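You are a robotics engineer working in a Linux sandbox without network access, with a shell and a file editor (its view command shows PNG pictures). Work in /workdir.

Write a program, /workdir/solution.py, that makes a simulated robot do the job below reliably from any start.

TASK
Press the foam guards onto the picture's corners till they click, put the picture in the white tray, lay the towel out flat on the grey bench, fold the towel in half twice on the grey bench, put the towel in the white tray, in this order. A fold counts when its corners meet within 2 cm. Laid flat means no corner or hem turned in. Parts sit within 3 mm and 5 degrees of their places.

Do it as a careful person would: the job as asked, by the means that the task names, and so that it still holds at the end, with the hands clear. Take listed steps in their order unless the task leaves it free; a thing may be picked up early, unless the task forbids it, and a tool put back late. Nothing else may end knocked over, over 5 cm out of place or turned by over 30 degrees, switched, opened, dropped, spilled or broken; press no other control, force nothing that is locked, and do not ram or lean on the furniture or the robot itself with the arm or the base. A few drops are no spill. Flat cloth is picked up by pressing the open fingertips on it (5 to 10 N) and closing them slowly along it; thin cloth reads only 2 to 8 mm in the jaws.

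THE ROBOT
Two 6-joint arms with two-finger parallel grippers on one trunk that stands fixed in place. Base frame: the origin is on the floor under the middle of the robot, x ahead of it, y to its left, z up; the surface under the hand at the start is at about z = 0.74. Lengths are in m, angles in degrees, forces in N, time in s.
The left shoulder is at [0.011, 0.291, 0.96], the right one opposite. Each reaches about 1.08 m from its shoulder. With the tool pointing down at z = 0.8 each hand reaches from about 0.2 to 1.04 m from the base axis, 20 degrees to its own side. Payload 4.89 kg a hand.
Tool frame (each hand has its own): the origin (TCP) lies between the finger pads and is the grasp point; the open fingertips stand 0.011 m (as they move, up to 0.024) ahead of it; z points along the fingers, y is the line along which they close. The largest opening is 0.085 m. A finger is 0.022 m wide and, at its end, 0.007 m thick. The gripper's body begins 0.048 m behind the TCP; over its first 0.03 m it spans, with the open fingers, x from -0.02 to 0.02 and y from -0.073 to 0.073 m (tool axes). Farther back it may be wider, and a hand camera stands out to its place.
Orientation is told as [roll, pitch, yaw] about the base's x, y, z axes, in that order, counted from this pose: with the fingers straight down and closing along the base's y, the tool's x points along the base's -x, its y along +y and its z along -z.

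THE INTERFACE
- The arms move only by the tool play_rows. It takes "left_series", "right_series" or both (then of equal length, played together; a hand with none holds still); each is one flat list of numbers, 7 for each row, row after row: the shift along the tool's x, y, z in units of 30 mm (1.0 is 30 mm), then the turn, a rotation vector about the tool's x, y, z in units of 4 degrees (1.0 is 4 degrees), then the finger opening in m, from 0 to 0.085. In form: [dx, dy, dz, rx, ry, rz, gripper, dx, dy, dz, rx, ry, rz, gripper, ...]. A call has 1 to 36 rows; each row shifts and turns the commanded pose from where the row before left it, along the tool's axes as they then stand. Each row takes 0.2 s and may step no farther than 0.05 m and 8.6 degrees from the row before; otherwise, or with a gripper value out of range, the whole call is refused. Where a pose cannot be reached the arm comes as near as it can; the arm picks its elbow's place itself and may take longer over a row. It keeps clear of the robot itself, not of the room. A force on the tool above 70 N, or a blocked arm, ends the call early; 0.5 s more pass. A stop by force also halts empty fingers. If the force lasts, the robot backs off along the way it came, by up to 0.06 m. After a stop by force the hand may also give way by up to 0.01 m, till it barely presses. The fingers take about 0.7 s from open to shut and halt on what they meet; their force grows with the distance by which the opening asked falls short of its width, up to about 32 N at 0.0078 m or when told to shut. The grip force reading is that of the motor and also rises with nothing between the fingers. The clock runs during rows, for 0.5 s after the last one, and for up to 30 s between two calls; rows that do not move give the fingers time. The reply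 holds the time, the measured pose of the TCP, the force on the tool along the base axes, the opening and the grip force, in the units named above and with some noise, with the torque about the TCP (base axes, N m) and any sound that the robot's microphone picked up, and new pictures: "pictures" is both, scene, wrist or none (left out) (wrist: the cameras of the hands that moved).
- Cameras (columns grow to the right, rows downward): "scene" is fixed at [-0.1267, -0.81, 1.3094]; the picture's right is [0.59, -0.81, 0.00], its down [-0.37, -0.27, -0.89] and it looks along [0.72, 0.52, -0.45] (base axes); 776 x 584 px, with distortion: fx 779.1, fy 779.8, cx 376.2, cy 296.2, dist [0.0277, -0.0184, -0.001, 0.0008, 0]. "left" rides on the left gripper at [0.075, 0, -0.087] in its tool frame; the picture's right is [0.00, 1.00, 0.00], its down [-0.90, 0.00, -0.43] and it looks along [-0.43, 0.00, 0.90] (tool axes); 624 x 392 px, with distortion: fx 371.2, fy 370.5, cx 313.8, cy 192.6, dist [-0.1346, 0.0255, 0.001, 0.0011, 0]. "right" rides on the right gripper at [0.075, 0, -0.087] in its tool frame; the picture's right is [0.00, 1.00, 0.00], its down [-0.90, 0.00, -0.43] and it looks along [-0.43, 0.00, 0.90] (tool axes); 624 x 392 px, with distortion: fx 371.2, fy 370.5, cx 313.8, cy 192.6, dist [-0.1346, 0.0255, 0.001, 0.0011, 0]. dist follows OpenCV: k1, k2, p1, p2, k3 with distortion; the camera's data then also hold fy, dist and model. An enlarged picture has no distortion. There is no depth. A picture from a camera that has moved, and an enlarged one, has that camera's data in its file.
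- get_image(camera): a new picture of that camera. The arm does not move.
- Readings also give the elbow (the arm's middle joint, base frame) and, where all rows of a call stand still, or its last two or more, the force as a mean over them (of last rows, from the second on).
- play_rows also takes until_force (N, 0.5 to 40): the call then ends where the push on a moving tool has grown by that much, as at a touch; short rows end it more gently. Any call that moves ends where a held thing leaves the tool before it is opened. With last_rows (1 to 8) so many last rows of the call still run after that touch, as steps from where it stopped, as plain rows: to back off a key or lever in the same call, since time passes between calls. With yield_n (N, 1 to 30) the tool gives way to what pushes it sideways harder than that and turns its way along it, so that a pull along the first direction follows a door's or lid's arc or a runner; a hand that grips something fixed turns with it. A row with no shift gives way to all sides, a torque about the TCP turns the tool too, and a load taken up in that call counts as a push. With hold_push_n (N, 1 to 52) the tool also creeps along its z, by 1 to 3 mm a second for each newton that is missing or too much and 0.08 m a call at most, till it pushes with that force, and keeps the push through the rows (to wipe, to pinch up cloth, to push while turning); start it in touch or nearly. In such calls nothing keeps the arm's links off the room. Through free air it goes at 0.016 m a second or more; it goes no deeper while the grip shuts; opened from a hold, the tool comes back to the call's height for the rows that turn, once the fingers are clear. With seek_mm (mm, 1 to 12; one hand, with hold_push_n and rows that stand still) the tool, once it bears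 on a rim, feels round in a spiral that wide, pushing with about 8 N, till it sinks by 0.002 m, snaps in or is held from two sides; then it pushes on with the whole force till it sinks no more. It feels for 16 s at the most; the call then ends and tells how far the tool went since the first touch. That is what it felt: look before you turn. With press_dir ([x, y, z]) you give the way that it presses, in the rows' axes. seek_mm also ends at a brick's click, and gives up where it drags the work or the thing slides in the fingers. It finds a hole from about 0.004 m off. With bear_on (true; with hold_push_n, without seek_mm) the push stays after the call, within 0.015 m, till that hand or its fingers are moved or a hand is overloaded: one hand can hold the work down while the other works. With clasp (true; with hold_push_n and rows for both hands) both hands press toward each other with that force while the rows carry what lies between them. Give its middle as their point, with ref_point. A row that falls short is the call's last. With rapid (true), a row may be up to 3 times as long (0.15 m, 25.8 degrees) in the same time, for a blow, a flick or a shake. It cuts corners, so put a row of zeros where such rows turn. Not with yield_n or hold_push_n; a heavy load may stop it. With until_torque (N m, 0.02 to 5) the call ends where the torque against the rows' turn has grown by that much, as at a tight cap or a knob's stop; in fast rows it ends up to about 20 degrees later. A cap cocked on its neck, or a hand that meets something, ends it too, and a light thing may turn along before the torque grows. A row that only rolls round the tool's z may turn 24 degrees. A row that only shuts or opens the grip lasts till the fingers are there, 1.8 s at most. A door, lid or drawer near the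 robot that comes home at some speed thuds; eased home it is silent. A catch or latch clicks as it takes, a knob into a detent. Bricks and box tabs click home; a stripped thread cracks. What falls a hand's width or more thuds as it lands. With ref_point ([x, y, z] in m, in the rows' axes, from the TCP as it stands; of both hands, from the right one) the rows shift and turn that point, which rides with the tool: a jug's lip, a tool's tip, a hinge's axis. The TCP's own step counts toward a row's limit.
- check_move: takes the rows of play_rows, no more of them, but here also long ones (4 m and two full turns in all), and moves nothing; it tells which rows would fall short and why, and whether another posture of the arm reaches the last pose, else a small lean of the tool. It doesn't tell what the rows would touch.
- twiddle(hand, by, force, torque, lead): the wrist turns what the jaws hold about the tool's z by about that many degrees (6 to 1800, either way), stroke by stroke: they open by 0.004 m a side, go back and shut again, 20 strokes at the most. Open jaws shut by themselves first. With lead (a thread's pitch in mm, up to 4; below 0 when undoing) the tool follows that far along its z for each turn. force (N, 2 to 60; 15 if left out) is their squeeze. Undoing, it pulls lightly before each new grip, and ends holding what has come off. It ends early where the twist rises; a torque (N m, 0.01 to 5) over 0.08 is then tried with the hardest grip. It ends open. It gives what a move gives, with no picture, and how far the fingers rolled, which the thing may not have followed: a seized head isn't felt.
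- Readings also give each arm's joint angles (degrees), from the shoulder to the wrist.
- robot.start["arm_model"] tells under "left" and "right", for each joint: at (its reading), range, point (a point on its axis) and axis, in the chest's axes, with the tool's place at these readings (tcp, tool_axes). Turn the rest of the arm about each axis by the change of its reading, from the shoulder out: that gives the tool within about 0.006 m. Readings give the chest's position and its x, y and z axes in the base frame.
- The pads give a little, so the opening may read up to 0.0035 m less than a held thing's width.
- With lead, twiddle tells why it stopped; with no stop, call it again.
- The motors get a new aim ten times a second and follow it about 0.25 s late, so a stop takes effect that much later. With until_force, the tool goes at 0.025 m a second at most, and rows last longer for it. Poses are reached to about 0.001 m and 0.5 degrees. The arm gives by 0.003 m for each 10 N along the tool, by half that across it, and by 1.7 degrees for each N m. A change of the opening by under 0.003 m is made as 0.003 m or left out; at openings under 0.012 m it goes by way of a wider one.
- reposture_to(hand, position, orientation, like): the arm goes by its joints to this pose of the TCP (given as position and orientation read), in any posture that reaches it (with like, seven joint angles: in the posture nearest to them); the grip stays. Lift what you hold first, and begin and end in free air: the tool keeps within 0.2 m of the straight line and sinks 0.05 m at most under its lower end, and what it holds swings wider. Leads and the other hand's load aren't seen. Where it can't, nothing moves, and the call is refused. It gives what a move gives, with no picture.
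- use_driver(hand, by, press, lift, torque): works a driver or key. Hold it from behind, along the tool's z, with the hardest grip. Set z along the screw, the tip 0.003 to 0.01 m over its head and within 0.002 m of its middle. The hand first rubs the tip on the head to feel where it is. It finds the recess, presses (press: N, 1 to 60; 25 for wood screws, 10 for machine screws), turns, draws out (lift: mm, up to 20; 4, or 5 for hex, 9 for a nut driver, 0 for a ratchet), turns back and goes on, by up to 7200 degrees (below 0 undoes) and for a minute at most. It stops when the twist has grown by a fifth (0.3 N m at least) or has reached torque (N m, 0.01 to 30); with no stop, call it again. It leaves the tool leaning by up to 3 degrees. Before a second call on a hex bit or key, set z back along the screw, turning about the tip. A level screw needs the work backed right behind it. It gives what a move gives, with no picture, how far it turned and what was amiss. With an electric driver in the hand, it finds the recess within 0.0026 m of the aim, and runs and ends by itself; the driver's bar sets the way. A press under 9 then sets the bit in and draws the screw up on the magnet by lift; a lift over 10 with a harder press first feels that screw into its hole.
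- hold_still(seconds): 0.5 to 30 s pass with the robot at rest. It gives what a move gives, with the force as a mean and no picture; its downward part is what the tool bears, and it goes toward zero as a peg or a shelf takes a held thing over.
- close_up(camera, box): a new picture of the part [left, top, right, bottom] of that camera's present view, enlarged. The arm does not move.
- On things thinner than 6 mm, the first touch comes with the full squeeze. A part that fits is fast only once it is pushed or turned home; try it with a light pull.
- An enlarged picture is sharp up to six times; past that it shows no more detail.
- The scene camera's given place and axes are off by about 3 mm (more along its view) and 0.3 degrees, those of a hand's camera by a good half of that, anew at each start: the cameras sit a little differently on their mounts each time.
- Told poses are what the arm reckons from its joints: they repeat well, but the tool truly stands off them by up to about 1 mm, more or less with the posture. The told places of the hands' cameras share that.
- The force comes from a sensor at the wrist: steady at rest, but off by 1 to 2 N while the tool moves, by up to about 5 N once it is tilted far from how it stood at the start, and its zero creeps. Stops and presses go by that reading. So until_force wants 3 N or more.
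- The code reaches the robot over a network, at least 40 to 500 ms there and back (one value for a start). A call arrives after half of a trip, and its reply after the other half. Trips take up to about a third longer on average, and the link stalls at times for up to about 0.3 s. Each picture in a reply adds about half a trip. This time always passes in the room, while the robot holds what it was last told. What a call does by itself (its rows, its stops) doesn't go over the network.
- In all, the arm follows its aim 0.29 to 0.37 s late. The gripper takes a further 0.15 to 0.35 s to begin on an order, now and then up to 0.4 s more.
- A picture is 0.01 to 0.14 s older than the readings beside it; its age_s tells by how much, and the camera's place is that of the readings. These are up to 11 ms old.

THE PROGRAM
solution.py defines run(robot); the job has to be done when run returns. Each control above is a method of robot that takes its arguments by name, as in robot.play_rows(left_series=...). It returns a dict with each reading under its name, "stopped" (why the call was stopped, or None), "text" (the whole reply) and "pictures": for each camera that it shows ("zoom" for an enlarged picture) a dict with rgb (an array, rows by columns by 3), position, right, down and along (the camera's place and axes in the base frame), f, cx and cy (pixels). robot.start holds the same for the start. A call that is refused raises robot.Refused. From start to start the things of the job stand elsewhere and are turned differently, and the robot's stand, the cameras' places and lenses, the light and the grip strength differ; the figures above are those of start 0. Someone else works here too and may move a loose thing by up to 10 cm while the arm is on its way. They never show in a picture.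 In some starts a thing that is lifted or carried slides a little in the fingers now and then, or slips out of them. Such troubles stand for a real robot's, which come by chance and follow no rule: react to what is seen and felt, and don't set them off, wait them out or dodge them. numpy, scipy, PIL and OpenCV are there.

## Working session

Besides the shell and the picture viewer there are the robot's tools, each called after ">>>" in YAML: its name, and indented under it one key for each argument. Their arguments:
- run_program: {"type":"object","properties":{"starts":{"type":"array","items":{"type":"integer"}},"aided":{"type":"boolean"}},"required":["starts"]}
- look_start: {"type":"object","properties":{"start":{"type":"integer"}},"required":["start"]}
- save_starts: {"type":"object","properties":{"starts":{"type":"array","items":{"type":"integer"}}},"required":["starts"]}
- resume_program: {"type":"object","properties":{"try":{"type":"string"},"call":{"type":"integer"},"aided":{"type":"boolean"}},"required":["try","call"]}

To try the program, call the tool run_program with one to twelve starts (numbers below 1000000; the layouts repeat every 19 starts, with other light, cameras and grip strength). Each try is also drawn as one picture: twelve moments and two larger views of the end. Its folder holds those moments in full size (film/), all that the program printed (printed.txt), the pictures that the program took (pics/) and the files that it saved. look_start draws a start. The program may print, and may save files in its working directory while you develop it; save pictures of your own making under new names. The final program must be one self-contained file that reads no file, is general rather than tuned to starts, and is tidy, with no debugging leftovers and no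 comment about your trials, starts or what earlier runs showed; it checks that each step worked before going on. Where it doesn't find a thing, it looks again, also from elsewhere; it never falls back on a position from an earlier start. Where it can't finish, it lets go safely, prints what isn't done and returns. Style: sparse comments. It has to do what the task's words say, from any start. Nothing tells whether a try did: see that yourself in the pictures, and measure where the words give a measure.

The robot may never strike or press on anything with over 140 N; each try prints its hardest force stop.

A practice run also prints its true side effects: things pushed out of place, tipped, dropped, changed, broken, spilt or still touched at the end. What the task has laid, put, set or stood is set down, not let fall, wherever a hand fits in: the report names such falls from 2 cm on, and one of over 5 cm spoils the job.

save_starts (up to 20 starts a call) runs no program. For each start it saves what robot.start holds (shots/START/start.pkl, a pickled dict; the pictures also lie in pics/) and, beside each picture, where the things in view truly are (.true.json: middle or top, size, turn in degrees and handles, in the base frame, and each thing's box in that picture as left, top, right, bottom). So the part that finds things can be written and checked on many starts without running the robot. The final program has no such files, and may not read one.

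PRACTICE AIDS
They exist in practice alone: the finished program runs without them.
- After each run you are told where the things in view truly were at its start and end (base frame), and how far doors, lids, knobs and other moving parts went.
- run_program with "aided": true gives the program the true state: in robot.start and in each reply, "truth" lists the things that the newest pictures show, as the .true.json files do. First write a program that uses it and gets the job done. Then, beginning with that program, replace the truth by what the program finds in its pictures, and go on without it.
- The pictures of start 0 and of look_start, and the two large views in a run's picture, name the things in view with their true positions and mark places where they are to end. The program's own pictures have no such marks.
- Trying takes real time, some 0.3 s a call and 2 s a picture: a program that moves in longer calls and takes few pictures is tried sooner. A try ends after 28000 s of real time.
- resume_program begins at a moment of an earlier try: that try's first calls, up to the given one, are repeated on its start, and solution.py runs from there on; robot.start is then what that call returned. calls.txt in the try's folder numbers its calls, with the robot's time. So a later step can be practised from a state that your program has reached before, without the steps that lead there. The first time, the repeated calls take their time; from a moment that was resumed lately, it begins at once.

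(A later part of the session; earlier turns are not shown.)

View /workdir/pics/s.png

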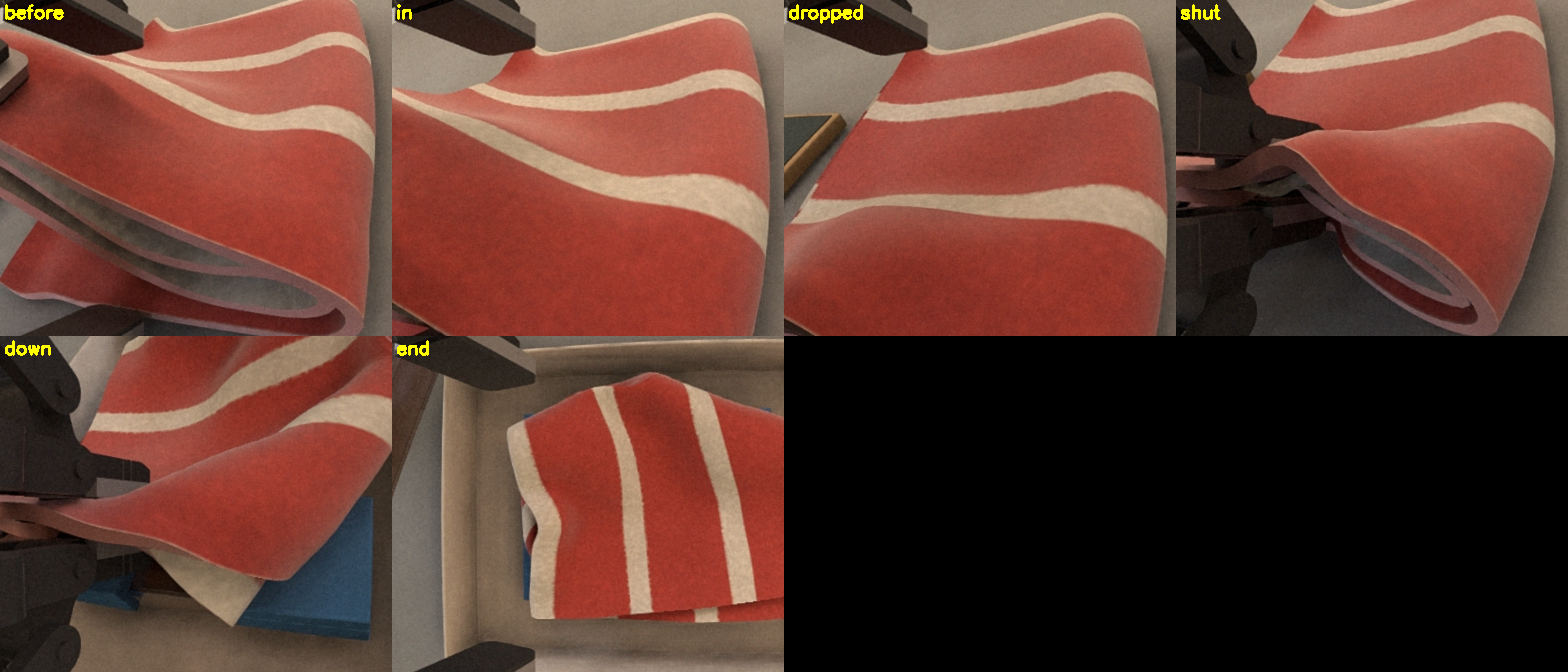

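```bash
cd /workdir; wc -l dev/*.py; cat dev/build.sh dev/lab.sh dev/var.sh; cat dev/main.py; cat dev/base.py
```

```text
    55 dev/base.py
    39 dev/cam.py
   112 dev/cloth.py
    34 dev/data.py
    46 dev/debug.py
    30 dev/e1.py
    89 dev/e10.py
    30 dev/e11.py
    11 dev/e12.py
    38 dev/e13.py
    35 dev/e14.py
    36 dev/e15.py
    17 dev/e16.py
     5 dev/e17.py
    17 dev/e18.py
    15 dev/e19.py
    19 dev/e2.py
    28 dev/e20.py
    11 dev/e21.py
    38 dev/e22.py
    41 dev/e23.py
    42 dev/e24.py
    15 dev/e25.py
    39 dev/e26.py
    23 dev/e27.py
    48 dev/e28.py
    20 dev/e29.py
    33 dev/e3.py
    53 dev/e30.py
     6 dev/e4.py
    35 dev/e5.py
    23 dev/e6.py
    34 dev/e7.py
    44 dev/e8.py
    82 dev/e9.py
    43 dev/exp.py
    33 dev/fake.py
    21 dev/kcheck.py
    56 dev/kin.py
    76 dev/lab.py
    25 dev/layouts.py
    14 dev/main.py
    13 dev/mont.py
   118 dev/rig.py
   385 dev/rigid.py
    56 dev/scout.py
   187 dev/see.py
   246 dev/soft.py
    78 dev/things.py
    11 dev/util.py
  2605 total
#!/bin/bash
# build.sh [final]
cd /workdir/dev
parts="base kin rig see things cloth scout rigid soft main"
python3 - "$1" $parts <<'P'
import sys,os,re
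final=sys.argv[1]=='final'; out=[]
for p in sys.argv[2:]:
    if os.path.exists(p+'.py'): out.append(open(p+'.py').read().strip('\n'))
    if p=='base' and not final: out.append(open('debug.py').read().strip('\n'))
s='\n\n\n'.join(out)+'\n'
if final: s=''.join(l for l in s.splitlines(True) if not l.rstrip().endswith('#D'))
open('/workdir/solution.py','w').write(s)
P
python3 -m py_compile /workdir/solution.py && wc -l /workdir/solution.py
#!/bin/bash
cd /workdir/dev; for p in base debug kin rig see things cloth scout rigid soft $*; do cat $p.py; echo; echo; done > ../solution.py; python3 -m py_compile ../solution.py
#!/bin/bash
cd /workdir; sed -i "s/^V = .*/V = $2/" dev/$1.py; dev/lab.sh e21 $1
def run(robot):
    job = Job(robot)
    try:
        job.survey()
        job.fit_guards()
        job.slide_board(clearing=True)
        job.box_picture()
        corners = job.lay_flat()
        job.fold_lengthwise(corners)
        job.box_towel(job.fold_across(corners))
        job.restore_board()
    except Unfinished as e:
        print('Not done:', e)
    job.travel(PARK, pictures='both')
import itertools
import math
from collections import namedtuple

import cv2
import numpy as np
from scipy.ndimage import distance_transform_edt, gaussian_filter1d, map_coordinates, minimum_filter1d
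from scipy.spatial.transform import Rotation as Rot

HOME = np.diag([-1.0, 1.0, -1.0])
X, Y, UP = np.eye(3)
OPEN = 0.085
HANDS = ('left', 'right')
SIDE = {'left': 1.0, 'right': -1.0}
OTHER = {'left': 'right', 'right': 'left'}
LENS = np.array([0.075, 0, -0.087])


def unit(v):
    v = np.asarray(v, float)
    return v / (np.linalg.norm(v) + 1e-12)


def wrap(a, period=360.0):
    return (a + period / 2) % period - period / 2


def heading(a):
    return np.array([math.cos(math.radians(a)), math.sin(math.radians(a)), 0.0])


def bearing(v):
    return math.degrees(math.atan2(v[1], v[0]))


def turn(axis, a):
    return Rot.from_rotvec(unit(axis) * math.radians(a)).as_matrix()


def down(yaw, pitch=0.0, roll=0.0):
    return Rot.from_euler('xyz', [roll, pitch, yaw], degrees=True).as_matrix() @ HOME


def at(p, z):
    return np.array([p[0], p[1], z], float)


def apart(a, b):
    return math.hypot(a[0] - b[0], a[1] - b[1])


def lean_and_yaw(R):
    axis = np.cross(-UP, R[:, 2])
    lean = unit(axis) * math.atan2(np.linalg.norm(axis), -R[2, 2])
    return lean, bearing(Rot.from_rotvec(-lean).apply(-R[:, 0]))
```

```bash
cd /workdir; cat dev/soft.py
```

```text
TIP = 0.0235
PILE = TRAY_FLOOR + FRAME_HEIGHT + GUARD_CAP


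def tip_at(p, R, grip=None):
    """The tool pose that puts the shut fingertips at p."""
    return np.asarray(p, float) - TIP * R[:, 2], R, grip


def tilt(R, way, angle):
    """Leans the tool so that the fingers point partly along the way."""
    return turn(np.cross(way, UP), angle) @ R


class Job(Packer):
    """Adds the steps with the towel."""

    def __init__(self, robot):
        super().__init__(robot)
        self.home, self.clicked = None, set()
        absorb(robot.start)  #D

    def tip(self, h):
        return self.pos[h] + TIP * self.rot[h][:, 2]

    def see_towel(self, z=BENCH + 0.005, views=()):
        """Looks until the towel's whole outline has been in sight."""
        views, spot = list(views), self.towel.centre
        elsewhere = iter([(0.55, self.lane), (0.75, self.lane), (0.6, self.lane - 0.25), (0.6, self.lane + 0.2)])
        for n in range(6):
            if n or not views:
                views.append(self.look('right', at(spot, z), 0.42, 0))
            towel = Cloth(views, (0.6, self.lane), 0.46, z)
            spot = towel.hidden if towel.found else next(elsewhere, None)
            if spot is None or towel.found and n >= 3:
                break
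        if not towel.found:
            raise Unfinished('the towel was not found')
        self.towel = towel
        return towel

    def see_lane(self, x, z=BENCH + 0.005):
        """Looks down on the lane with both cameras."""
        self.travel({h: (np.array([x, self.lane + 0.14 * SIDE[h], 1.0]), down(-90 * SIDE[h]), OPEN) for h in HANDS}, pictures='wrist')
        return self.see_towel(z, [self.view(h) for h in HANDS])

    def pinch(self, spots, opening=0.04):
        """Presses the open fingertips on the cloth and shuts them slowly; tells if every hand holds some."""
        self.travel(PARK | {h: tip_at(at(p, 0.82), R, opening) for h, (p, R) in spots.items()})
        self.go({h: tip_at(at(p, 0.775), R) for h, (p, R) in spots.items()})
        for h, (p, R) in spots.items():
            self.move(h, tip_at(at(p, BENCH - 0.005), R), until_force=4)
        self.go(*[{h: (None, None, w) for h in spots} for w in (*np.arange(opening - 0.006, 0.011, -0.006), 0.0)], hold_push_n=7)
        self.go({h: (self.pos[h] + 0.03 * UP,) for h in spots})
        log('pinch', [(self.gap(h), mm(own()[np.linalg.norm(own() - self.tip(h), axis=1).argmin()] - self.tip(h)), int(np.linalg.norm(own() - self.tip(h), axis=1).argmin())) for h in spots])  #D
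        return all(self.gap(h) > 0.0015 for h in spots)

    def let_go(self, hands, opening=0.04):
        """Lowers held cloth until it touches, and opens."""
        self.go({h: tip_at(at(self.tip(h), BENCH + 0.02), self.rot[h]) for h in hands}, until_force=4)
        self.go({h: (None, None, opening) for h in hands} | {'rows': 3}, {h: (at(self.pos[h], 0.88),) for h in hands})

    def uncover(self):
        """Draws the towel off the board if it reaches the picture or the guards."""
        for _ in range(3):
            cloth = self.towel.chart.P[cv2.erode(self.towel.mask, disc(0.008, self.towel.chart.res)) > 0]
            inside = -beyond(self.board, BOARD_SIZE, cloth)
            over, free = cloth[inside > -0.008], cloth[inside < -0.045]
            if np.sum(inside > 0.004) < 20 or not len(free):
                return
            spot = free[np.argmin(np.linalg.norm(free - over.mean(0), axis=1))]
            way = unit(at(spot - over.mean(0), 0))
            log('uncover', len(over), spot.round(3), way.round(2), mm(own()))  #D
            if self.pinch({'left': (spot, down(wrap(bearing(way), 180)))}):
                reach = np.max((spot - over) @ way) - 0.02
                self.move('left', tip_at(at(spot + 0.3 * reach * way, 0.84), self.rot['left']), tip_at(at(spot + reach * way, 0.82), self.rot['left']), step=0.02)
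            self.let_go(['left'])
            self.see_towel(BENCH + 0.01)
            log('uncovered', mm(own()), towel_fact())  #D

    def abreast(self, x, z, width, lean=0, grip=None, **pace):
        """Both hands' fingertips side by side over the lane."""
        return {h: tip_at((x, self.lane + SIDE[h] * width / 2, z), tilt(down(0), X, lean), grip) for h in HANDS} | pace

    def edge_grips(self, towel, tried):
        """The two pinches to lift the towel by, and whether its body will hang on the hands' far side."""
        plans = []
        for (cost, first, second), beyond_hands in itertools.product(towel.edges(), (True, False)):
            half = [min((bearing(tip.behind) - bearing(tip.ahead)) % 360 / 2, 28) for tip in (first, second)]
            pinches = [(first.point + 0.027 * turn(UP, half[0]) @ first.ahead, first.ahead),
                       (second.point + 0.027 * turn(UP, -half[1]) @ second.behind, second.behind)]
            spots = {h: (p, down(bearing(along) + 90 * SIDE[h])) for h, (p, along) in zip(HANDS, pinches[::1 if beyond_hands else -1])}
            swing = abs(wrap(bearing(spots['left'][0] - spots['right'][0]) - 90))
            cost += sum(weight for pair, weight in tried if all(apart(p, q) < 0.045 for (p, _), q in zip(pinches, pair)))
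            if swing < 125:
                plans.append((cost + swing / 1000 + 0.03 * (not beyond_hands), spots, beyond_hands, [p for p, _ in pinches]))
        for _, spots, beyond_hands, pair in sorted(plans, key=lambda plan: plan[0]):
            if self.can_pinch(spots):
                tried.append([pair, 0.12])
                log('edge %.2f' % _, beyond_hands, mm(pair), [round(lean_and_yaw(R)[1]) for _, R in spots.values()], 'of', len(plans), 'best %.2f' % min(p[0] for p in plans))  #D
                return spots, beyond_hands
        return None, None

    def can_pinch(self, spots):
        """Whether the fingers clear the tray and the arms have room from there to the middle of the lane."""
        way = {}
        for h, (p, R) in spots.items():
            yaw = lean_and_yaw(R)[1]
            if beyond(self.tray, TRAY_SIZE, place((*p[:2], yaw), oblong(0.044, 0.11))).min() < 0 or p[0] < self.front:
                return False
            end = self.abreast(self.shelf_free, 1.0, 0.18)[h][0]
            way[h] = [tip_at(at(p, 0.745), R)] + [(at(p, 0.97) * (1 - t) + end * t, down(yaw * (1 - t))) for t in np.linspace(0, 1, 9)]
        return self.room(way) >= -0.005

    @property
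    def shelf_free(self):
        """How far out upright hands can be held high."""
        return min(0.6, self.front + SHELF_SETBACK - 0.09)

    def drape(self, toward):
        """Lifts the towel by an edge, draws the edge taut and lays the towel toward the robot or away from it."""
        both, x = self.abreast, self.shelf_free
        self.go({h: (at(self.pos[h], 0.95),) for h in HANDS}, both(x, 1.0, 0.18), both(x, 1.165, 0.18))
        self.go(both(x, 1.165, 0.35), until_force=3)
        width = self.pos['left'][1] - self.pos['right'][1] - 0.003
        log('taut %.3f' % width, [self.gap(h) for h in HANDS])  #D
        if toward:
            swing = [both(x + 0.18, 1.16, width, 55, step=0.03), both(0.92, 1.16, width, 68, step=0.03), both(0.92, 1.16, width, 68, rows=4)]
            x, short = self.near + 0.01, 0.06
        else:
            swing = [both(self.near - 0.08, 1.165, width, step=0.025), both(self.near - 0.08, 1.165, width, rows=4)]
            x, short = self.near + 0.39, -0.06
        self.go(*swing, both(x + short, 0.79, width, step=0.025), both(x, 0.75, width, step=0.02))
        wide = max(0.33, width + 0.02)
        self.go(both(x, 0.75, width + 0.02, 0, 0.03, rows=3), both(x, 0.746, min(width + 0.04, wide)), both(x, 0.746, wide, step=0.01), both(x, 0.83, wide))

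    def lay_flat(self):
        towel, tried = self.see_towel(BENCH + 0.008), []
        for _ in range(14):
            spots, toward = self.edge_grips(towel, tried)
            if spots is None:
                raise Unfinished('the towel shows no two corners to take it by')
            if self.pinch(spots):
                tried[-1][1] = 0.3
                self.drape(toward)
            else:
                self.let_go(HANDS)
            towel = self.see_lane(self.near + 0.22)
            corners = towel.flat()
            if corners is not None and apart(corners.mean(0), (self.near + 0.2, self.lane)) < 0.08:
                return corners
        raise Unfinished('the towel does not lie flat')

    def scoop(self, spots, depth, push, lean, layers):
        """Takes an edge: one finger pins the cloth that far in while the other pushes the edge up against it.
        A spot is a point on the edge, the way out across the edge and the upright tool's rotation."""
        wide, pinned = (depth + 0.011) / math.cos(math.radians(lean)), 0.011 * (layers > 2)

        def pose(h, opening, rise):
            p, out, R = spots[h]
            sin = max(math.sin(math.radians(lean)), pinned / (opening + 0.007))
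            R, inner = tilt(R, -out, math.degrees(math.asin(sin))), max(0.002 * layers, (opening + 0.007) * sin)
            return at(p - out * depth, BENCH + inner + rise) + (out * math.sqrt(1 - sin ** 2) - UP * sin) * opening / 2 - tip_lead(opening) * R[:, 2], R

        rise = max(0.004, LAYER * layers + 0.002 - max(0.002 * layers, (wide + 0.007) * math.sin(math.radians(lean))))
        self.travel({h: (*pose(h, wide, rise + 0.06), wide) for h in spots})
        self.go({h: pose(h, wide, rise) for h in spots}, step=0.03)
        narrow = max(0.012, 0.004 * layers)
        steps = np.linspace(wide, narrow, int((wide - narrow) / 0.004) + 1)
        self.go({h: () for h in spots} | {'rows': 6},
                *[{h: (*pose(h, now, rise), ask) for h in spots} for now, ask in zip([*steps, 0.003 * layers + 0.001], [*steps[1:], 0.0, 0.0])],
                hold_push_n=push)
        log('scoop', [(self.gap(h), round(self.tip(h)[2], 4)) for h in spots])  #D
        return all(self.gap(h) > 0.001 for h in spots)

    def carry_over(self, goals, way, peak, end, lean):
        """Arches the held edge over to the goals and slips the fingers off it."""
        start, R = {h: self.tip(h) for h in goals}, dict(self.rot)
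        length = np.mean([apart(start[h], goals[h]) for h in goals])

        def leg(t, z, **pace):
            return {h: tip_at(at(start[h] + (goals[h] - start[h]) * t, z), tilt(R[h], way, -lean * t)) for h in goals} | pace

        self.go(leg(0.03 / length, BENCH + 0.048), leg(0.38, BENCH + peak), leg(0.62, BENCH + peak - 0.005),
                leg(1 - 0.025 / length, end + 0.03), leg(1, end, step=0.012), step=0.022)
        log('held', [self.gap(h) for h in goals])  #D
        self.go({h: (self.pos[h] + 0.006 * way, None, 0.03) for h in goals} | {'rows': 3},
                {h: (self.pos[h] + 0.035 * UP + 0.012 * way,) for h in goals} | {'step': 0.012},
                {h: (at(self.pos[h] + 0.012 * way, 0.9), R[h]) for h in goals})

    def fold_lengthwise(self, corners):
        near_right, far_right, far_left, near_left = corners
        hem, goal = unit(far_left - far_right), unit(near_left - near_right)
        out, way = np.cross(hem, UP), np.cross(UP, goal)
        spots = {h: (p - SIDE[h] * 0.02 * hem, out, down(bearing(out) - 90 * SIDE[h])) for h, p in zip(HANDS, (far_left, far_right))}
        self.scoop(spots, 0.037, 7, 2, 1)
        self.carry_over({'left': near_left - 0.02 * goal - 0.034 * way, 'right': near_right + 0.028 * goal - 0.036 * way}, way, 0.133, 0.755, 0)
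        before = own()  #D
        towel = self.see_lane(self.near + 0.1, BENCH + 0.008)
        log('FOLD1', mm(own()[1] - own()[2]), mm(own()[0] - own()[3]), 'STILL', mm(own() - before), 'seen', mm(towel.corners()[0] - corners[[0, 0, 3, 3]]), towel_fact())  #D
        return towel

    def fold_across(self, corners):
        near_right, _, _, near_left = corners
        way = unit(near_left - near_right)
        along = np.cross(way, UP)
        back = {'left': 0.178, 'right': 0.024}
        self.scoop({h: (near_right + along * back[h], -way, tilt(down(bearing(along)), -along * SIDE[h], 9)) for h in HANDS}, 0.033, 8, 9, 2)
        self.carry_over({h: near_left + along * (back[h] + 0.003) - 0.026 * way for h in HANDS}, way, 0.098, 0.764, 39)
        self.towel.centre = near_left + 0.1 * along - 0.07 * way
        towel = self.see_towel(BENCH + 0.012)
        log('FOLD2', *spread(), 'seen', mm(towel.corners()[0] - near_left), 'c2', mm(own()[np.linalg.norm(own() - near_left, axis=1).argmin()] - near_left), towel_fact())  #D
        return towel

    def laying(self, flip):
        """The fingertips' way down onto the picture for the towel that hangs by its near edge, and the way in which it will lie."""
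        plans = []
        for yaw in self.frame[2] + np.array([0, 180]):
            way = [tip_at(place((*self.frame[:2], yaw), (x, 0.026), PILE + z), tilt(down(yaw + flip), heading(yaw), lean)) for x, z, lean in (
                (0.08, 0.26, 20), (0.08, 0.182, 20), (0.068, 0.143, 20), (-0.032, 0.085, 31), (-0.052, 0.06, 35))]
            plans.append((min(self.ease('right', *way), 0.01) - 1e-5 * abs(wrap(yaw)), way, yaw))
        return max(plans, key=lambda plan: plan[0])[1:]

    def box_towel(self, towel):
        h = 'right'
        _, _, far_left, near_left = towel.corners()[0]
        along = unit(far_left - near_left)
        self.locate_tray()
        self.locate_frame(h)
        before = own()[[1, 0, 3]] - own()[2]  #D
        flip = max((90, -90), key=lambda flip: self.ease(h, *self.laying(flip)[0], (near_left, tilt(down(bearing(along) + flip), along, 33))))
        R = down(bearing(along) + flip)
        self.scoop({h: (near_left + 0.05 * np.cross(along, UP), -along, R)}, 0.06, 8, 10, 4)
        start = self.tip(h)
        self.move(h, *[tip_at(at(start + x * along, z), tilt(R, along, lean)) for x, z, lean in ((0.015, 0.79, 33), (0.13, 0.92, 20), (0.15, 1.03, 20))], step=0.025)
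        log('lifted', self.gap(h))  #D
        way, yaw = self.laying(flip)
        self.move(h, way[0], (), (), step=0.025)
        if self.watch_tray():
            way, yaw = self.laying(flip)
        log('carried', self.gap(h), *spread(yaw))  #D
        self.move(h, *way, step=0.02)
        p = self.pos[h] - 0.06 * self.rot[h][:, 2]
        self.move(h, (None, None, 0.04), (), (), (p,), (at(p, 0.95),), step=0.025)
        self.look(h, at(self.tray, 0.78), 0.32, yaw)
        log('BOXED', round(yaw), 'DELTA', mm((own()[[1, 0, 3]] - own()[2]) @ turn(UP, yaw - bearing(along)) - before), *spread(yaw), 'c2', mm(local((*self.frame[:2], yaw), own()[2])), towel_fact())  #D
```

```bash
cd /workdir; cat dev/rigid.py
```

```text
class Unfinished(Exception):
    pass


def seat(frame, k):
    """The pose of a guard on the frame's corner k."""
    corner = -(oblong(*FRAME_SIZE) - oblong(0.037, 0.037))[k]
    return np.array([*place(frame, corner)[:2], frame[2] + 90 * k])


def beyond(pose, size, P):
    """How far points lie outside an oblong thing."""
    return (np.abs(local(pose, P)) - np.array(size) / 2).max(-1)


def bar_grips(frame):
    """Tool poses over the middles of the frame's long bars."""
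    return [(place(frame, (0, side * (FRAME_SIZE[1] - BAR) / 2), 0.8), down(frame[2] + flip)) for side in (1, -1) for flip in (0, 180)]


class Packer(Scout):
    """The steps with the board, the guards and the picture."""

    def overlook(self, x, slant, spread=0.0):
        self.travel({h: eye(np.array([x, (0.285 + spread) * SIDE[h] - 0.135, BENCH]), 0.54, 0, slant) for h in HANDS}, pictures='wrist')
        return [self.view(h) for h in HANDS]

    def survey(self):
        """Finds the bench's front edge first, since the shelf over the bench limits the later views."""
        views = []
        for x, spread in ((0.36, 0), (0.4, 0.12)):
            views += self.overlook(x, -2, spread)
            front = find_front(views)
            if front is not None:
                break
        else:
            raise Unfinished('the bench was not found')
        self.front = front
        for depth, slant, spread in ((0.42, 18, 0), (0.25, 8, 0.12), (0.5, 26, 0.2)):
            views += self.overlook(front + depth, slant, spread)
            self.tray = find_tray(views, (0.6, -0.45), (0.4, 0.45))
            self.frame = find_frame(views, (0.6, 0.05), (0.4, 0.5))
            self.board = None if self.frame is None else find_board(views, self.frame, 0.3, front)
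            self.towel = Cloth(views, (0.6, -0.1), (0.45, 0.45), BENCH + 0.01)
            if self.tray is not None and self.board is not None and self.towel.found:
                self.plan_lane()
                log('survey', len(views), 'front %.3f' % front, fact(self, 'grey bench'), miss(self, 'white tray', self.tray), miss(self, 'picture', self.frame), miss(self, 'picture board', self.board))  #D
                return
        raise Unfinished('the board, the picture, the towel and the tray were not all found')

    def ground(self, p):
        """The height of what lies under p."""
        if beyond(self.tray, TRAY_SIZE, p) < 0:
            return TRAY_FLOOR
        return BOARD_TOP if beyond(self.board, BOARD_SIZE, p) < 0 else BENCH

    def locate_frame(self, h, aside=0.0):
        """Looks at the picture from above, or from that far toward the board's middle."""
        foot, yaw = self.ground(self.frame), lean_and_yaw(self.rot[h])[1]
        spot = at(self.frame, foot) + aside * unit(at(self.board - self.frame, 0))
        for rise, half, yaw in ((0.3, 0.14, yaw + wrap(self.frame[2] - yaw, 180)), (0.45, 0.3, 0), (0.5, 0.45, 90 * SIDE[h])):
            view = self.look(h, spot, rise, yaw)
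            frame = find_frame([view], self.frame, half, foot)
            if frame is not None:
                frame[2] = self.frame[2] + wrap(frame[2] - self.frame[2], 180)
                shifted, self.frame = apart(frame, self.frame) > 0.025, frame
                if shifted and foot == TRAY_FLOOR:
                    self.locate_tray()
                elif shifted:
                    self.locate_board(self.board)
                return self.locate_frame(h, aside) if shifted or self.ground(frame) != foot else view
        raise Unfinished('the picture was not found')

    def grip_frame(self, h, grip):
        """Takes the frame by a long bar; grip is an index into bar_grips."""
        (p, R), foot = bar_grips(self.frame)[grip], self.ground(self.frame)
        self.travel({h: (at(p, foot + 0.1), R, 0.034)}, pictures='wrist')
        frame, agree = fit_frame([self.view(h)], self.frame, foot)
        log('bar agree %.2f' % agree, miss(self, 'picture', frame))  #D
        if agree < 0.4:
            return False
        self.frame = frame
        p, R = bar_grips(frame)[grip]
        self.move(h, (at(p, foot + 0.052), R))
        self.move(h, (at(p, foot + 0.021),), until_force=4)
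        if self.pos[h][2] < foot + 0.037:
            self.move(h, (self.pos[h] + 0.002 * UP,), (None, None, 0.0))
            if abs(self.gap(h) - BAR) < 0.004:
                return True
        self.move(h, (None, None, 0.034), (at(p, foot + 0.1),))
        return False

    def plan_lane(self):
        """Chooses the strip of bench for the towel: beside the tray and in reach of both hands."""
        self.near = max(0.40, self.front + 0.035)
        tray_side = place(self.tray, oblong(*TRAY_SIZE))[:, 1].max()
        self.lane = max(tray_side + 0.228, 0.595 - math.sqrt(max(0.885 ** 2 - (self.near + 0.155) ** 2, 0)))

    def board_shift(self, clearing):
        """The slide of the board that brings the guards' work, or else the picture, in easy reach, and may free the lane."""
        def cost(shift):
            work = [apart(p + shift, BASE['left']) for p in place(self.board, oblong(0.133, 0.25))]
            far = min(apart(p + shift, BASE['right']) for p, _ in bar_grips(self.frame)) if clearing else max(work)
            overhang = self.front + 0.09 - self.board[0] - shift[0]
            return abs(shift[0]) + np.maximum((far - 0.87, (0.325 - min(work)) * (not clearing), overhang), 0) @ (10, 5, 20)

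        self.plan_lane()
        aside = max(0, self.lane + 0.20 - place(self.board, oblong(*BOARD_SIZE))[:, 1].min()) * clearing
        return min((aside * Y + dx * X for dx in np.arange(-20, 21) / 100), key=cost)

    def slide_board(self, clearing):
        """Slides the board by the picture, which sits between its stops."""
        h = 'left'
        for _ in range(5):
            shift = self.board_shift(clearing)
            if np.linalg.norm(shift) < 0.015 or self.ground(self.frame) != BOARD_TOP:
                return
            grips = bar_grips(self.frame)
            grip = min(range(4), key=lambda k: apart(grips[k][0], self.board) + 1e-4 * abs(wrap(lean_and_yaw(grips[k][1])[1]))
                       - 20 * min(self.ease(h, grips[k], (grips[k][0] + shift, grips[k][1])), 0))
            if self.grip_frame(h, grip):
                self.home = self.board if self.home is None else self.home
                start = self.pos[h].copy()
                self.move(h, (start + shift[1] * Y - 0.001 * UP,), (start + shift - 0.001 * UP,), step=0.013)
                moved = at(self.pos[h] - start, 0)
                self.frame, self.board = self.frame + moved, self.board + moved
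                self.move(h, (None, None, 0.034), (at(self.pos[h], 0.86),))
            self.locate_board(self.board)
            self.locate_frame(h)
            log('pulled', shift.round(3), 'lane %.3f %.3f' % (self.near, self.lane), miss(self, 'picture board', self.board), miss(self, 'picture', self.frame))  #D
        raise Unfinished('the board could not be slid out of the way')

    def locate_board(self, near):
        views = []
        for rise, yaw, half in ((0.42, 0, 0.3), (0.45, 60, 0.3), (0.5, -50, 0.45)):
            views.append(self.look('left', at(near, BOARD_TOP), rise, yaw))
            board = find_board(views, near, half, self.front)
            if board is not None and apart(board, near) > 0.05 and len(views) == 1:
                near = board
            elif board is not None:
                board[2] = self.board[2] + wrap(board[2] - self.board[2], 180)
                self.board = board
                return views
        raise Unfinished('the board was not found')

    def loose_guards(self, view):
        """Looks for guards that are on no corner yet; gives each with the height of its top and the view that shows it."""
        spot = at(2 * self.board - self.frame, BOARD_TOP)
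        for rise, yaw in ((0, 0), (0.3, None), (0.4, 0), (0.4, 90), (0.5, -60)):
            if rise:
                view = self.look('left', spot if yaw is None else at(self.board, BOARD_TOP), rise, yaw)
            for top in GUARD_TOPS[:3 if rise else 1]:
                guards = [(guard, top, view) for guard in find_guards([view], spot, 0.14 + rise / 2, top)
                          if all(apart(guard, seat(self.frame, k)) > 0.025 for k in self.clicked)]
                if guards:
                    return guards
        raise Unfinished('no loose guard was found')

    def fit_guards(self):
        """Each guard goes on the corner that matches its place among the four."""
        h = 'left'
        self.uncover()
        self.slide_board(clearing=False)
        guards = self.loose_guards(self.locate_frame(h, 0.04))
        self.calibrate(h, [guard for guard, _, _ in guards], guards[0][1])
        for _ in range(10):
            guards, plans = self.loose_guards(self.locate_frame(h, 0.04)), []
            log('frame', miss(self, 'picture', self.frame), 'loose', len(guards))  #D
            for n, side in itertools.product(range(len(guards)), (0, 1)):
                strays = {k: apart(guards[n][0], self.stock(k)) for k in {0, 1, 2, 3} - self.clicked}
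                corners = sorted(strays, key=strays.get)
                way = self.path([{h: self.guard_grip(pose, side)} for pose in (guards[n][0], seat(self.frame, corners[0]))], 0.03)[h]
                plans.append((len(way) - 20000 * min(self.ease(h, *way[1:]) - 0.008, 0) + 100 * (strays[corners[0]] > 0.025), n, side, corners))
            _, n, side, corners = min(plans)
            over = self.take_guard(*guards[n], side)
            k = None if over is None else self.set_guard(corners, side, over)
            if k is not None and self.press_guard(k):
                self.clicked.add(k)
            if len(self.clicked) == 4:
                return
        raise Unfinished('not all guards clicked on')

    def stock(self, k):
        """The place on the board's free half that matches corner k."""
        return 2 * self.board - self.frame + 0.8 * (seat(self.frame, k) - self.frame)

    @staticmethod
    def guard_grip(pose, side, z=0.8):
        """The tool pose across a guard's full width, with the camera on its inner side."""
        return place(pose, np.roll((-0.007, 0), side), z), down(pose[2] + 180 + 90 * side)

    def take_guard(self, guard, top, overview, side):
        """Grips a loose guard; gives how far the TCP then stands over its top."""
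        h, sight = 'left', at(guard, top) - overview.c
        self.travel({h: (*self.guard_grip(guard, side, max(top, GUARD_TOPS[0]) + 0.065), 0.062)}, height=0.84, pictures='wrist')
        view, fits = self.view(h), []
        for z in GUARD_TOPS:
            guess = at(overview.c + sight * (z - overview.c[2]) / sight[2], guard[2])
            pose, agree = fit_guard([view], guess, z, (0.007, 0.005, 0.003, 0.0015))
            fits.append((agree - 40 * apart(pose, guess), z, pose))
        agree, top, guard = max(fits, key=lambda fit: fit[0])
        log('guard', [round(f[0], 2) for f in fits], miss(self, 'corner guard', guard, 360))  #D
        if agree < 0.4:
            return None
        p, R = self.guard_grip(guard, side, top + GUARD_GRIP)
        self.move(h, (p + 0.017 * UP, R))
        self.move(h, (p,), until_force=5)
        if not self.cut:
            self.move(h, *[(None, None, opening) for opening in (0.05, 0.045, 0.04, 0.035, 0.031, 0.027)])
            log(' grip', self.gap(h), self.last[h + '_finger_force'], self.force(h), inhand(self, side), 'over %.1f' % (1000 * (self.measured(h)[0][2] - top - GUARD_GRIP)))  #D
            if not self.cut and self.holds_guard():
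                return self.measured(h)[0][2] - top
        self.move(h, (None, None, 0.07), (p + 0.06 * UP,))
        return None

    def holds_guard(self):
        return 0.0283 < self.gap('left') < 0.051 and self.squeeze('left') > 6

    def see_held(self, side, over):
        """The pose of the held guard, which the grip may squash, and how well the picture agrees."""
        view, (p, R) = self.view('left'), self.measured('left')
        held = at(p + 0.007 * R[:, 0], lean_and_yaw(R)[1] - 180 - 90 * side)
        return fit_guard([view], held, p[2] - over, (0.007, 0.005, 0.003, 0.0015), np.roll((1, min(self.gap('left') / 0.048, 1)), side))

    def set_guard(self, corners, side, over):
        """Carries the held guard low to the first of the corners that takes it and starts it on; gives that corner."""
        h, foot = 'left', self.ground(self.frame)
        level = foot + FRAME_HEIGHT + GUARD_HEIGHT
        for k in corners:
            p, R = self.guard_grip(seat(self.frame, k), side, level + over + 0.004)
            self.move(h, (at(self.pos[h], 0.819),), (at(p, 0.819), R), (p,), (), (), (), step=0.03, pictures='wrist')
            for attempt in range(5):
                if self.squeeze(h) < 6:
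                    self.move(h, (None, None, OPEN), (at(self.pos[h], 0.86),))
                    return None
                squashed = self.gap(h) < 0.045
                held, agree = self.see_held(side, over)
                frame, fits = fit_frame([self.view(h)], self.frame, foot)
                log(' over', k, self.gap(h), 'agree %.2f %.2f' % (agree, fits), 'over %.1f' % (1000 * (over - GUARD_GRIP)), inhand(self, side), miss(self, 'corner guard', held, 360), 'seat', seatmiss(self.frame, k), seatmiss(frame, k))  #D
                if agree < 0.4 or fits < 0.3 or apart(frame, self.frame) > 0.008 or squashed and attempt:
                    break
                goal, rest = seat(frame if attempt % 2 else self.frame, k), level + over
                spin = turn(UP, wrap(goal[2] - held[2]))
                p, R = at(goal, rest + 0.003) + spin @ at(self.pos[h] - held, 0), spin @ self.rot[h]
                self.move(h, (p, R), (), pictures='wrist' if squashed else 'none')
                if squashed:
                    continue
                self.heard = ''
                self.move(h, (at(p, rest - 0.0085),), step=0.003, until_force=6)
                sunk = rest - self.pos[h][2]
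                log(' in %.1f' % (1000 * sunk), self.force(h), truemiss(k, self.frame))  #D
                if sunk < -0.003:
                    over -= sunk
                elif sunk < 0.007:
                    self.move(h, (), (), (), hold_push_n=15, seek_mm=4)
                    log(' seek %.1f' % (1000 * (rest - self.measured(h)[0][2])), self.force(h), truemiss(k, self.frame))  #D
                if self.measured(h)[0][2] < rest - 0.005:
                    self.move(h, (None, None, 0.06), (at(self.pos[h], rest + 0.03),))
                    return k
                self.move(h, (at(p, level + over + 0.004),), (), pictures='wrist')
            if not squashed:
                break
        p, R = self.guard_grip(at(self.stock(k), seat(self.frame, k)[2]), side, 0.819)
        self.move(h, (at(self.pos[h], 0.819),), (p, R), step=0.03)
        self.move(h, (at(p, self.ground(p) + GUARD_HEIGHT + over - 0.004),), until_force=4)
        self.move(h, (None, None, 0.07), (at(p, 0.86),))
        return None

    def press_guard(self, k):
        """Presses a started guard home with shut fingers."""
        h, home = 'left', self.ground(self.frame) + FRAME_HEIGHT + GUARD_CAP + tip_lead(0)
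        for spot in ((-0.005, -0.005), (0.006, -0.009), (-0.009, 0.006)):
            p = place(seat(self.frame, k), spot, home)
            self.move(h, (None, None, 0.0), (p + 0.03 * UP,), (p + 0.013 * UP,))
            self.move(h, (p - 0.004 * UP,), step=0.004, until_force=5)
            if self.pos[h][2] > home - 0.003:
                self.go({h: (), 'rows': 6}, hold_push_n=35)
            level = self.measured(h)[0][2] - home
            log(' press %.1f' % (1000 * level), 'snap' in self.heard, self.force(h))  #D
            self.move(h, (p + 0.03 * UP,))
            if 'snap' in self.heard and abs(level) < 0.003:
                return True
            if level > 0.0075:
                break
        return False

    def watch_tray(self):
        """Checks with the left camera that the tray is still where it was; tells if it has moved."""
        self.travel({'left': eye(at(self.tray, TRAY_RIM), 0.4, -90, 45)}, pictures='wrist')
        tray = find_tray([self.view('left')], self.tray, 0.3)
        log('watch', None if tray is None else miss(self, 'white tray', tray))  #D
        if tray is None or apart(tray, self.tray) < 0.015:
            return False
        tray[2] = self.tray[2] + wrap(tray[2] - self.tray[2], 180)
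        if self.ground(self.frame) == TRAY_FLOOR:
            self.frame = at(place(tray, local(self.tray, self.frame)), self.frame[2] + tray[2] - self.tray[2])
        self.tray = tray
        return True

    def locate_tray(self):
        views = []
        for rise, yaw in ((0.42, 0), (0.45, 70), (0.5, -50)):
            views.append(self.look('right', at(self.tray, TRAY_RIM), rise, yaw))
            tray = find_tray(views, self.tray, 0.33)
            if tray is not None:
                self.tray = tray
                return views
        raise Unfinished('the tray was not found')

    def box_picture(self):
        h = 'right'
        for _ in range(4):
            self.locate_tray()
            self.locate_frame(h)
            foot = self.ground(self.frame)
            plans = []
            for grip, flip in itertools.product(range(4), (90, 270)):
                start, end = bar_grips(self.frame)[grip], bar_grips(self.tray + (0, 0, flip))[grip]
                rolls = arm_shape(h, *map(np.array, zip(start, end)))[1]
                ease = self.ease(h, start, end, (start[0] + 0.06 * UP, start[1]))
                plans.append((abs(rolls[1] - rolls[0]) + abs(rolls[0]) / 4 - 20000 * min(ease - 0.01, 0), grip, flip))
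            _, grip, flip = min(plans)
            if not self.grip_frame(h, grip):
                continue
            lift = self.pos[h][2] - foot
            high = TRAY_RIM + 0.045 + lift
            p, R = bar_grips(self.tray + (0, 0, flip))[grip]
            self.move(h, (at(self.pos[h], high),), (at(p, high), R), step=0.03)
            log('carried', self.gap(h), self.force(h), fact(self, 'picture'))  #D
            if self.gap(h) > 0.01 and self.watch_tray():
                p, R = bar_grips(self.tray + (0, 0, flip))[grip]
                self.move(h, (at(p, high), R), step=0.03)
            if self.gap(h) > 0.01:
                self.move(h, (at(p, TRAY_FLOOR + lift - 0.004),), until_force=5)
                if 0.003 < self.pos[h][2] - TRAY_FLOOR - lift < 0.04:
                    self.move(h, (at(p, TRAY_FLOOR + lift),), until_force=12)
            log('set down %.1f' % (1000 * (self.pos[h][2] - lift - TRAY_FLOOR)), self.force(h))  #D
            self.frame = self.tray + (*(self.pos[h] - p)[:2], flip)
            self.move(h, (None, None, 0.034), (), (at(self.pos[h], 0.86),))
            view = self.locate_frame(h)
            log('boxed', miss(self, 'picture', self.frame), fact(self, 'picture'))  #D
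            if beyond(self.tray, TRAY_SIZE, place(self.frame, oblong(*FRAME_SIZE))).max() < 0:
                top, seats = TRAY_FLOOR + FRAME_HEIGHT + GUARD_CAP, [seat(self.frame, k) for k in range(4)]
                fits = [fit_guard([view], pose, top) for pose in seats]
                log('seats', [(round(agree, 2), round(1000 * apart(pose, goal), 1)) for (pose, agree), goal in zip(fits, seats)])  #D
                if any(agree < 0.4 or apart(pose, goal) > 0.004 for (pose, agree), goal in zip(fits, seats)):
                    print('A guard does not seem to sit on its corner.')
                self.calibrate(h, seats, top)
                return
        raise Unfinished('the picture is not in the tray')

    def restore_board(self):
        """Pushes the board back to its place, along its own axes, with both fingertips on an edge."""
        h = 'left'
        for _ in range(8):
            if self.home is None:
                return
            self.locate_board(self.board)
            off, twist = local(self.board, self.home), wrap(self.home[2] - self.board[2], 180)
            log('restore', (off * 1000).round(), round(twist, 1), miss(self, 'picture board', self.board))  #D
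            if np.linalg.norm(off) < 0.015 and abs(twist) < 8:
                return
            pushes = []
            for axis, share, flip in itertools.product((0, 1), (1, 0.7, 0.4), (0, 180)):
                yaw = self.board[2] + 90 * axis + 180 * (off[axis] < 0)
                shift, swing = max(abs(off[axis]) * share, 0.004), np.clip(twist, -15, 15)
                end = at(self.board, 0) + shift * heading(yaw)
                back, z = BOARD_SIZE[axis] / 2 + 0.011, BENCH + 0.005 + tip_lead(OPEN)
                first = (at(self.board, z) - (back + 0.018) * heading(yaw), down(yaw + flip))
                last = (at(end, z) - back * heading(yaw + swing), down(yaw + swing + flip))
                rim = place((*end[:2], self.board[2]), oblong(*BOARD_SIZE) * np.array([1, 0.5, 0])[:, None, None])
                safe = (end[0] > min(self.front + 0.07, self.board[0]) and beyond(self.tray, TRAY_SIZE, rim).min() > 0.02
                        and end[0] < self.front + 0.68 and self.ease(h, first, last, (first[0] + 0.1 * UP, first[1])) >= 0)
                if safe:
                    pushes.append((shift - 1e-5 * abs(wrap(yaw + flip)), first, last, end))
            if not pushes:
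                break
            _, first, last, end = max(pushes, key=lambda push: push[0])
            self.travel({h: (first[0] + 0.025 * UP, first[1], OPEN)}, height=0.84)
            self.move(h, (first[0],), until_force=5)
            if not self.cut:
                self.move(h, (first[0] + 0.018 * unit(last[0] - first[0]),), last, step=0.016)
                self.board = np.array([*end[:2], self.board[2]])
            self.move(h, (self.pos[h] - 0.008 * unit(last[0] - first[0]),), (at(self.pos[h], 0.86) - 0.008 * unit(last[0] - first[0]),))
        raise Unfinished('the board is not back in its place')
```

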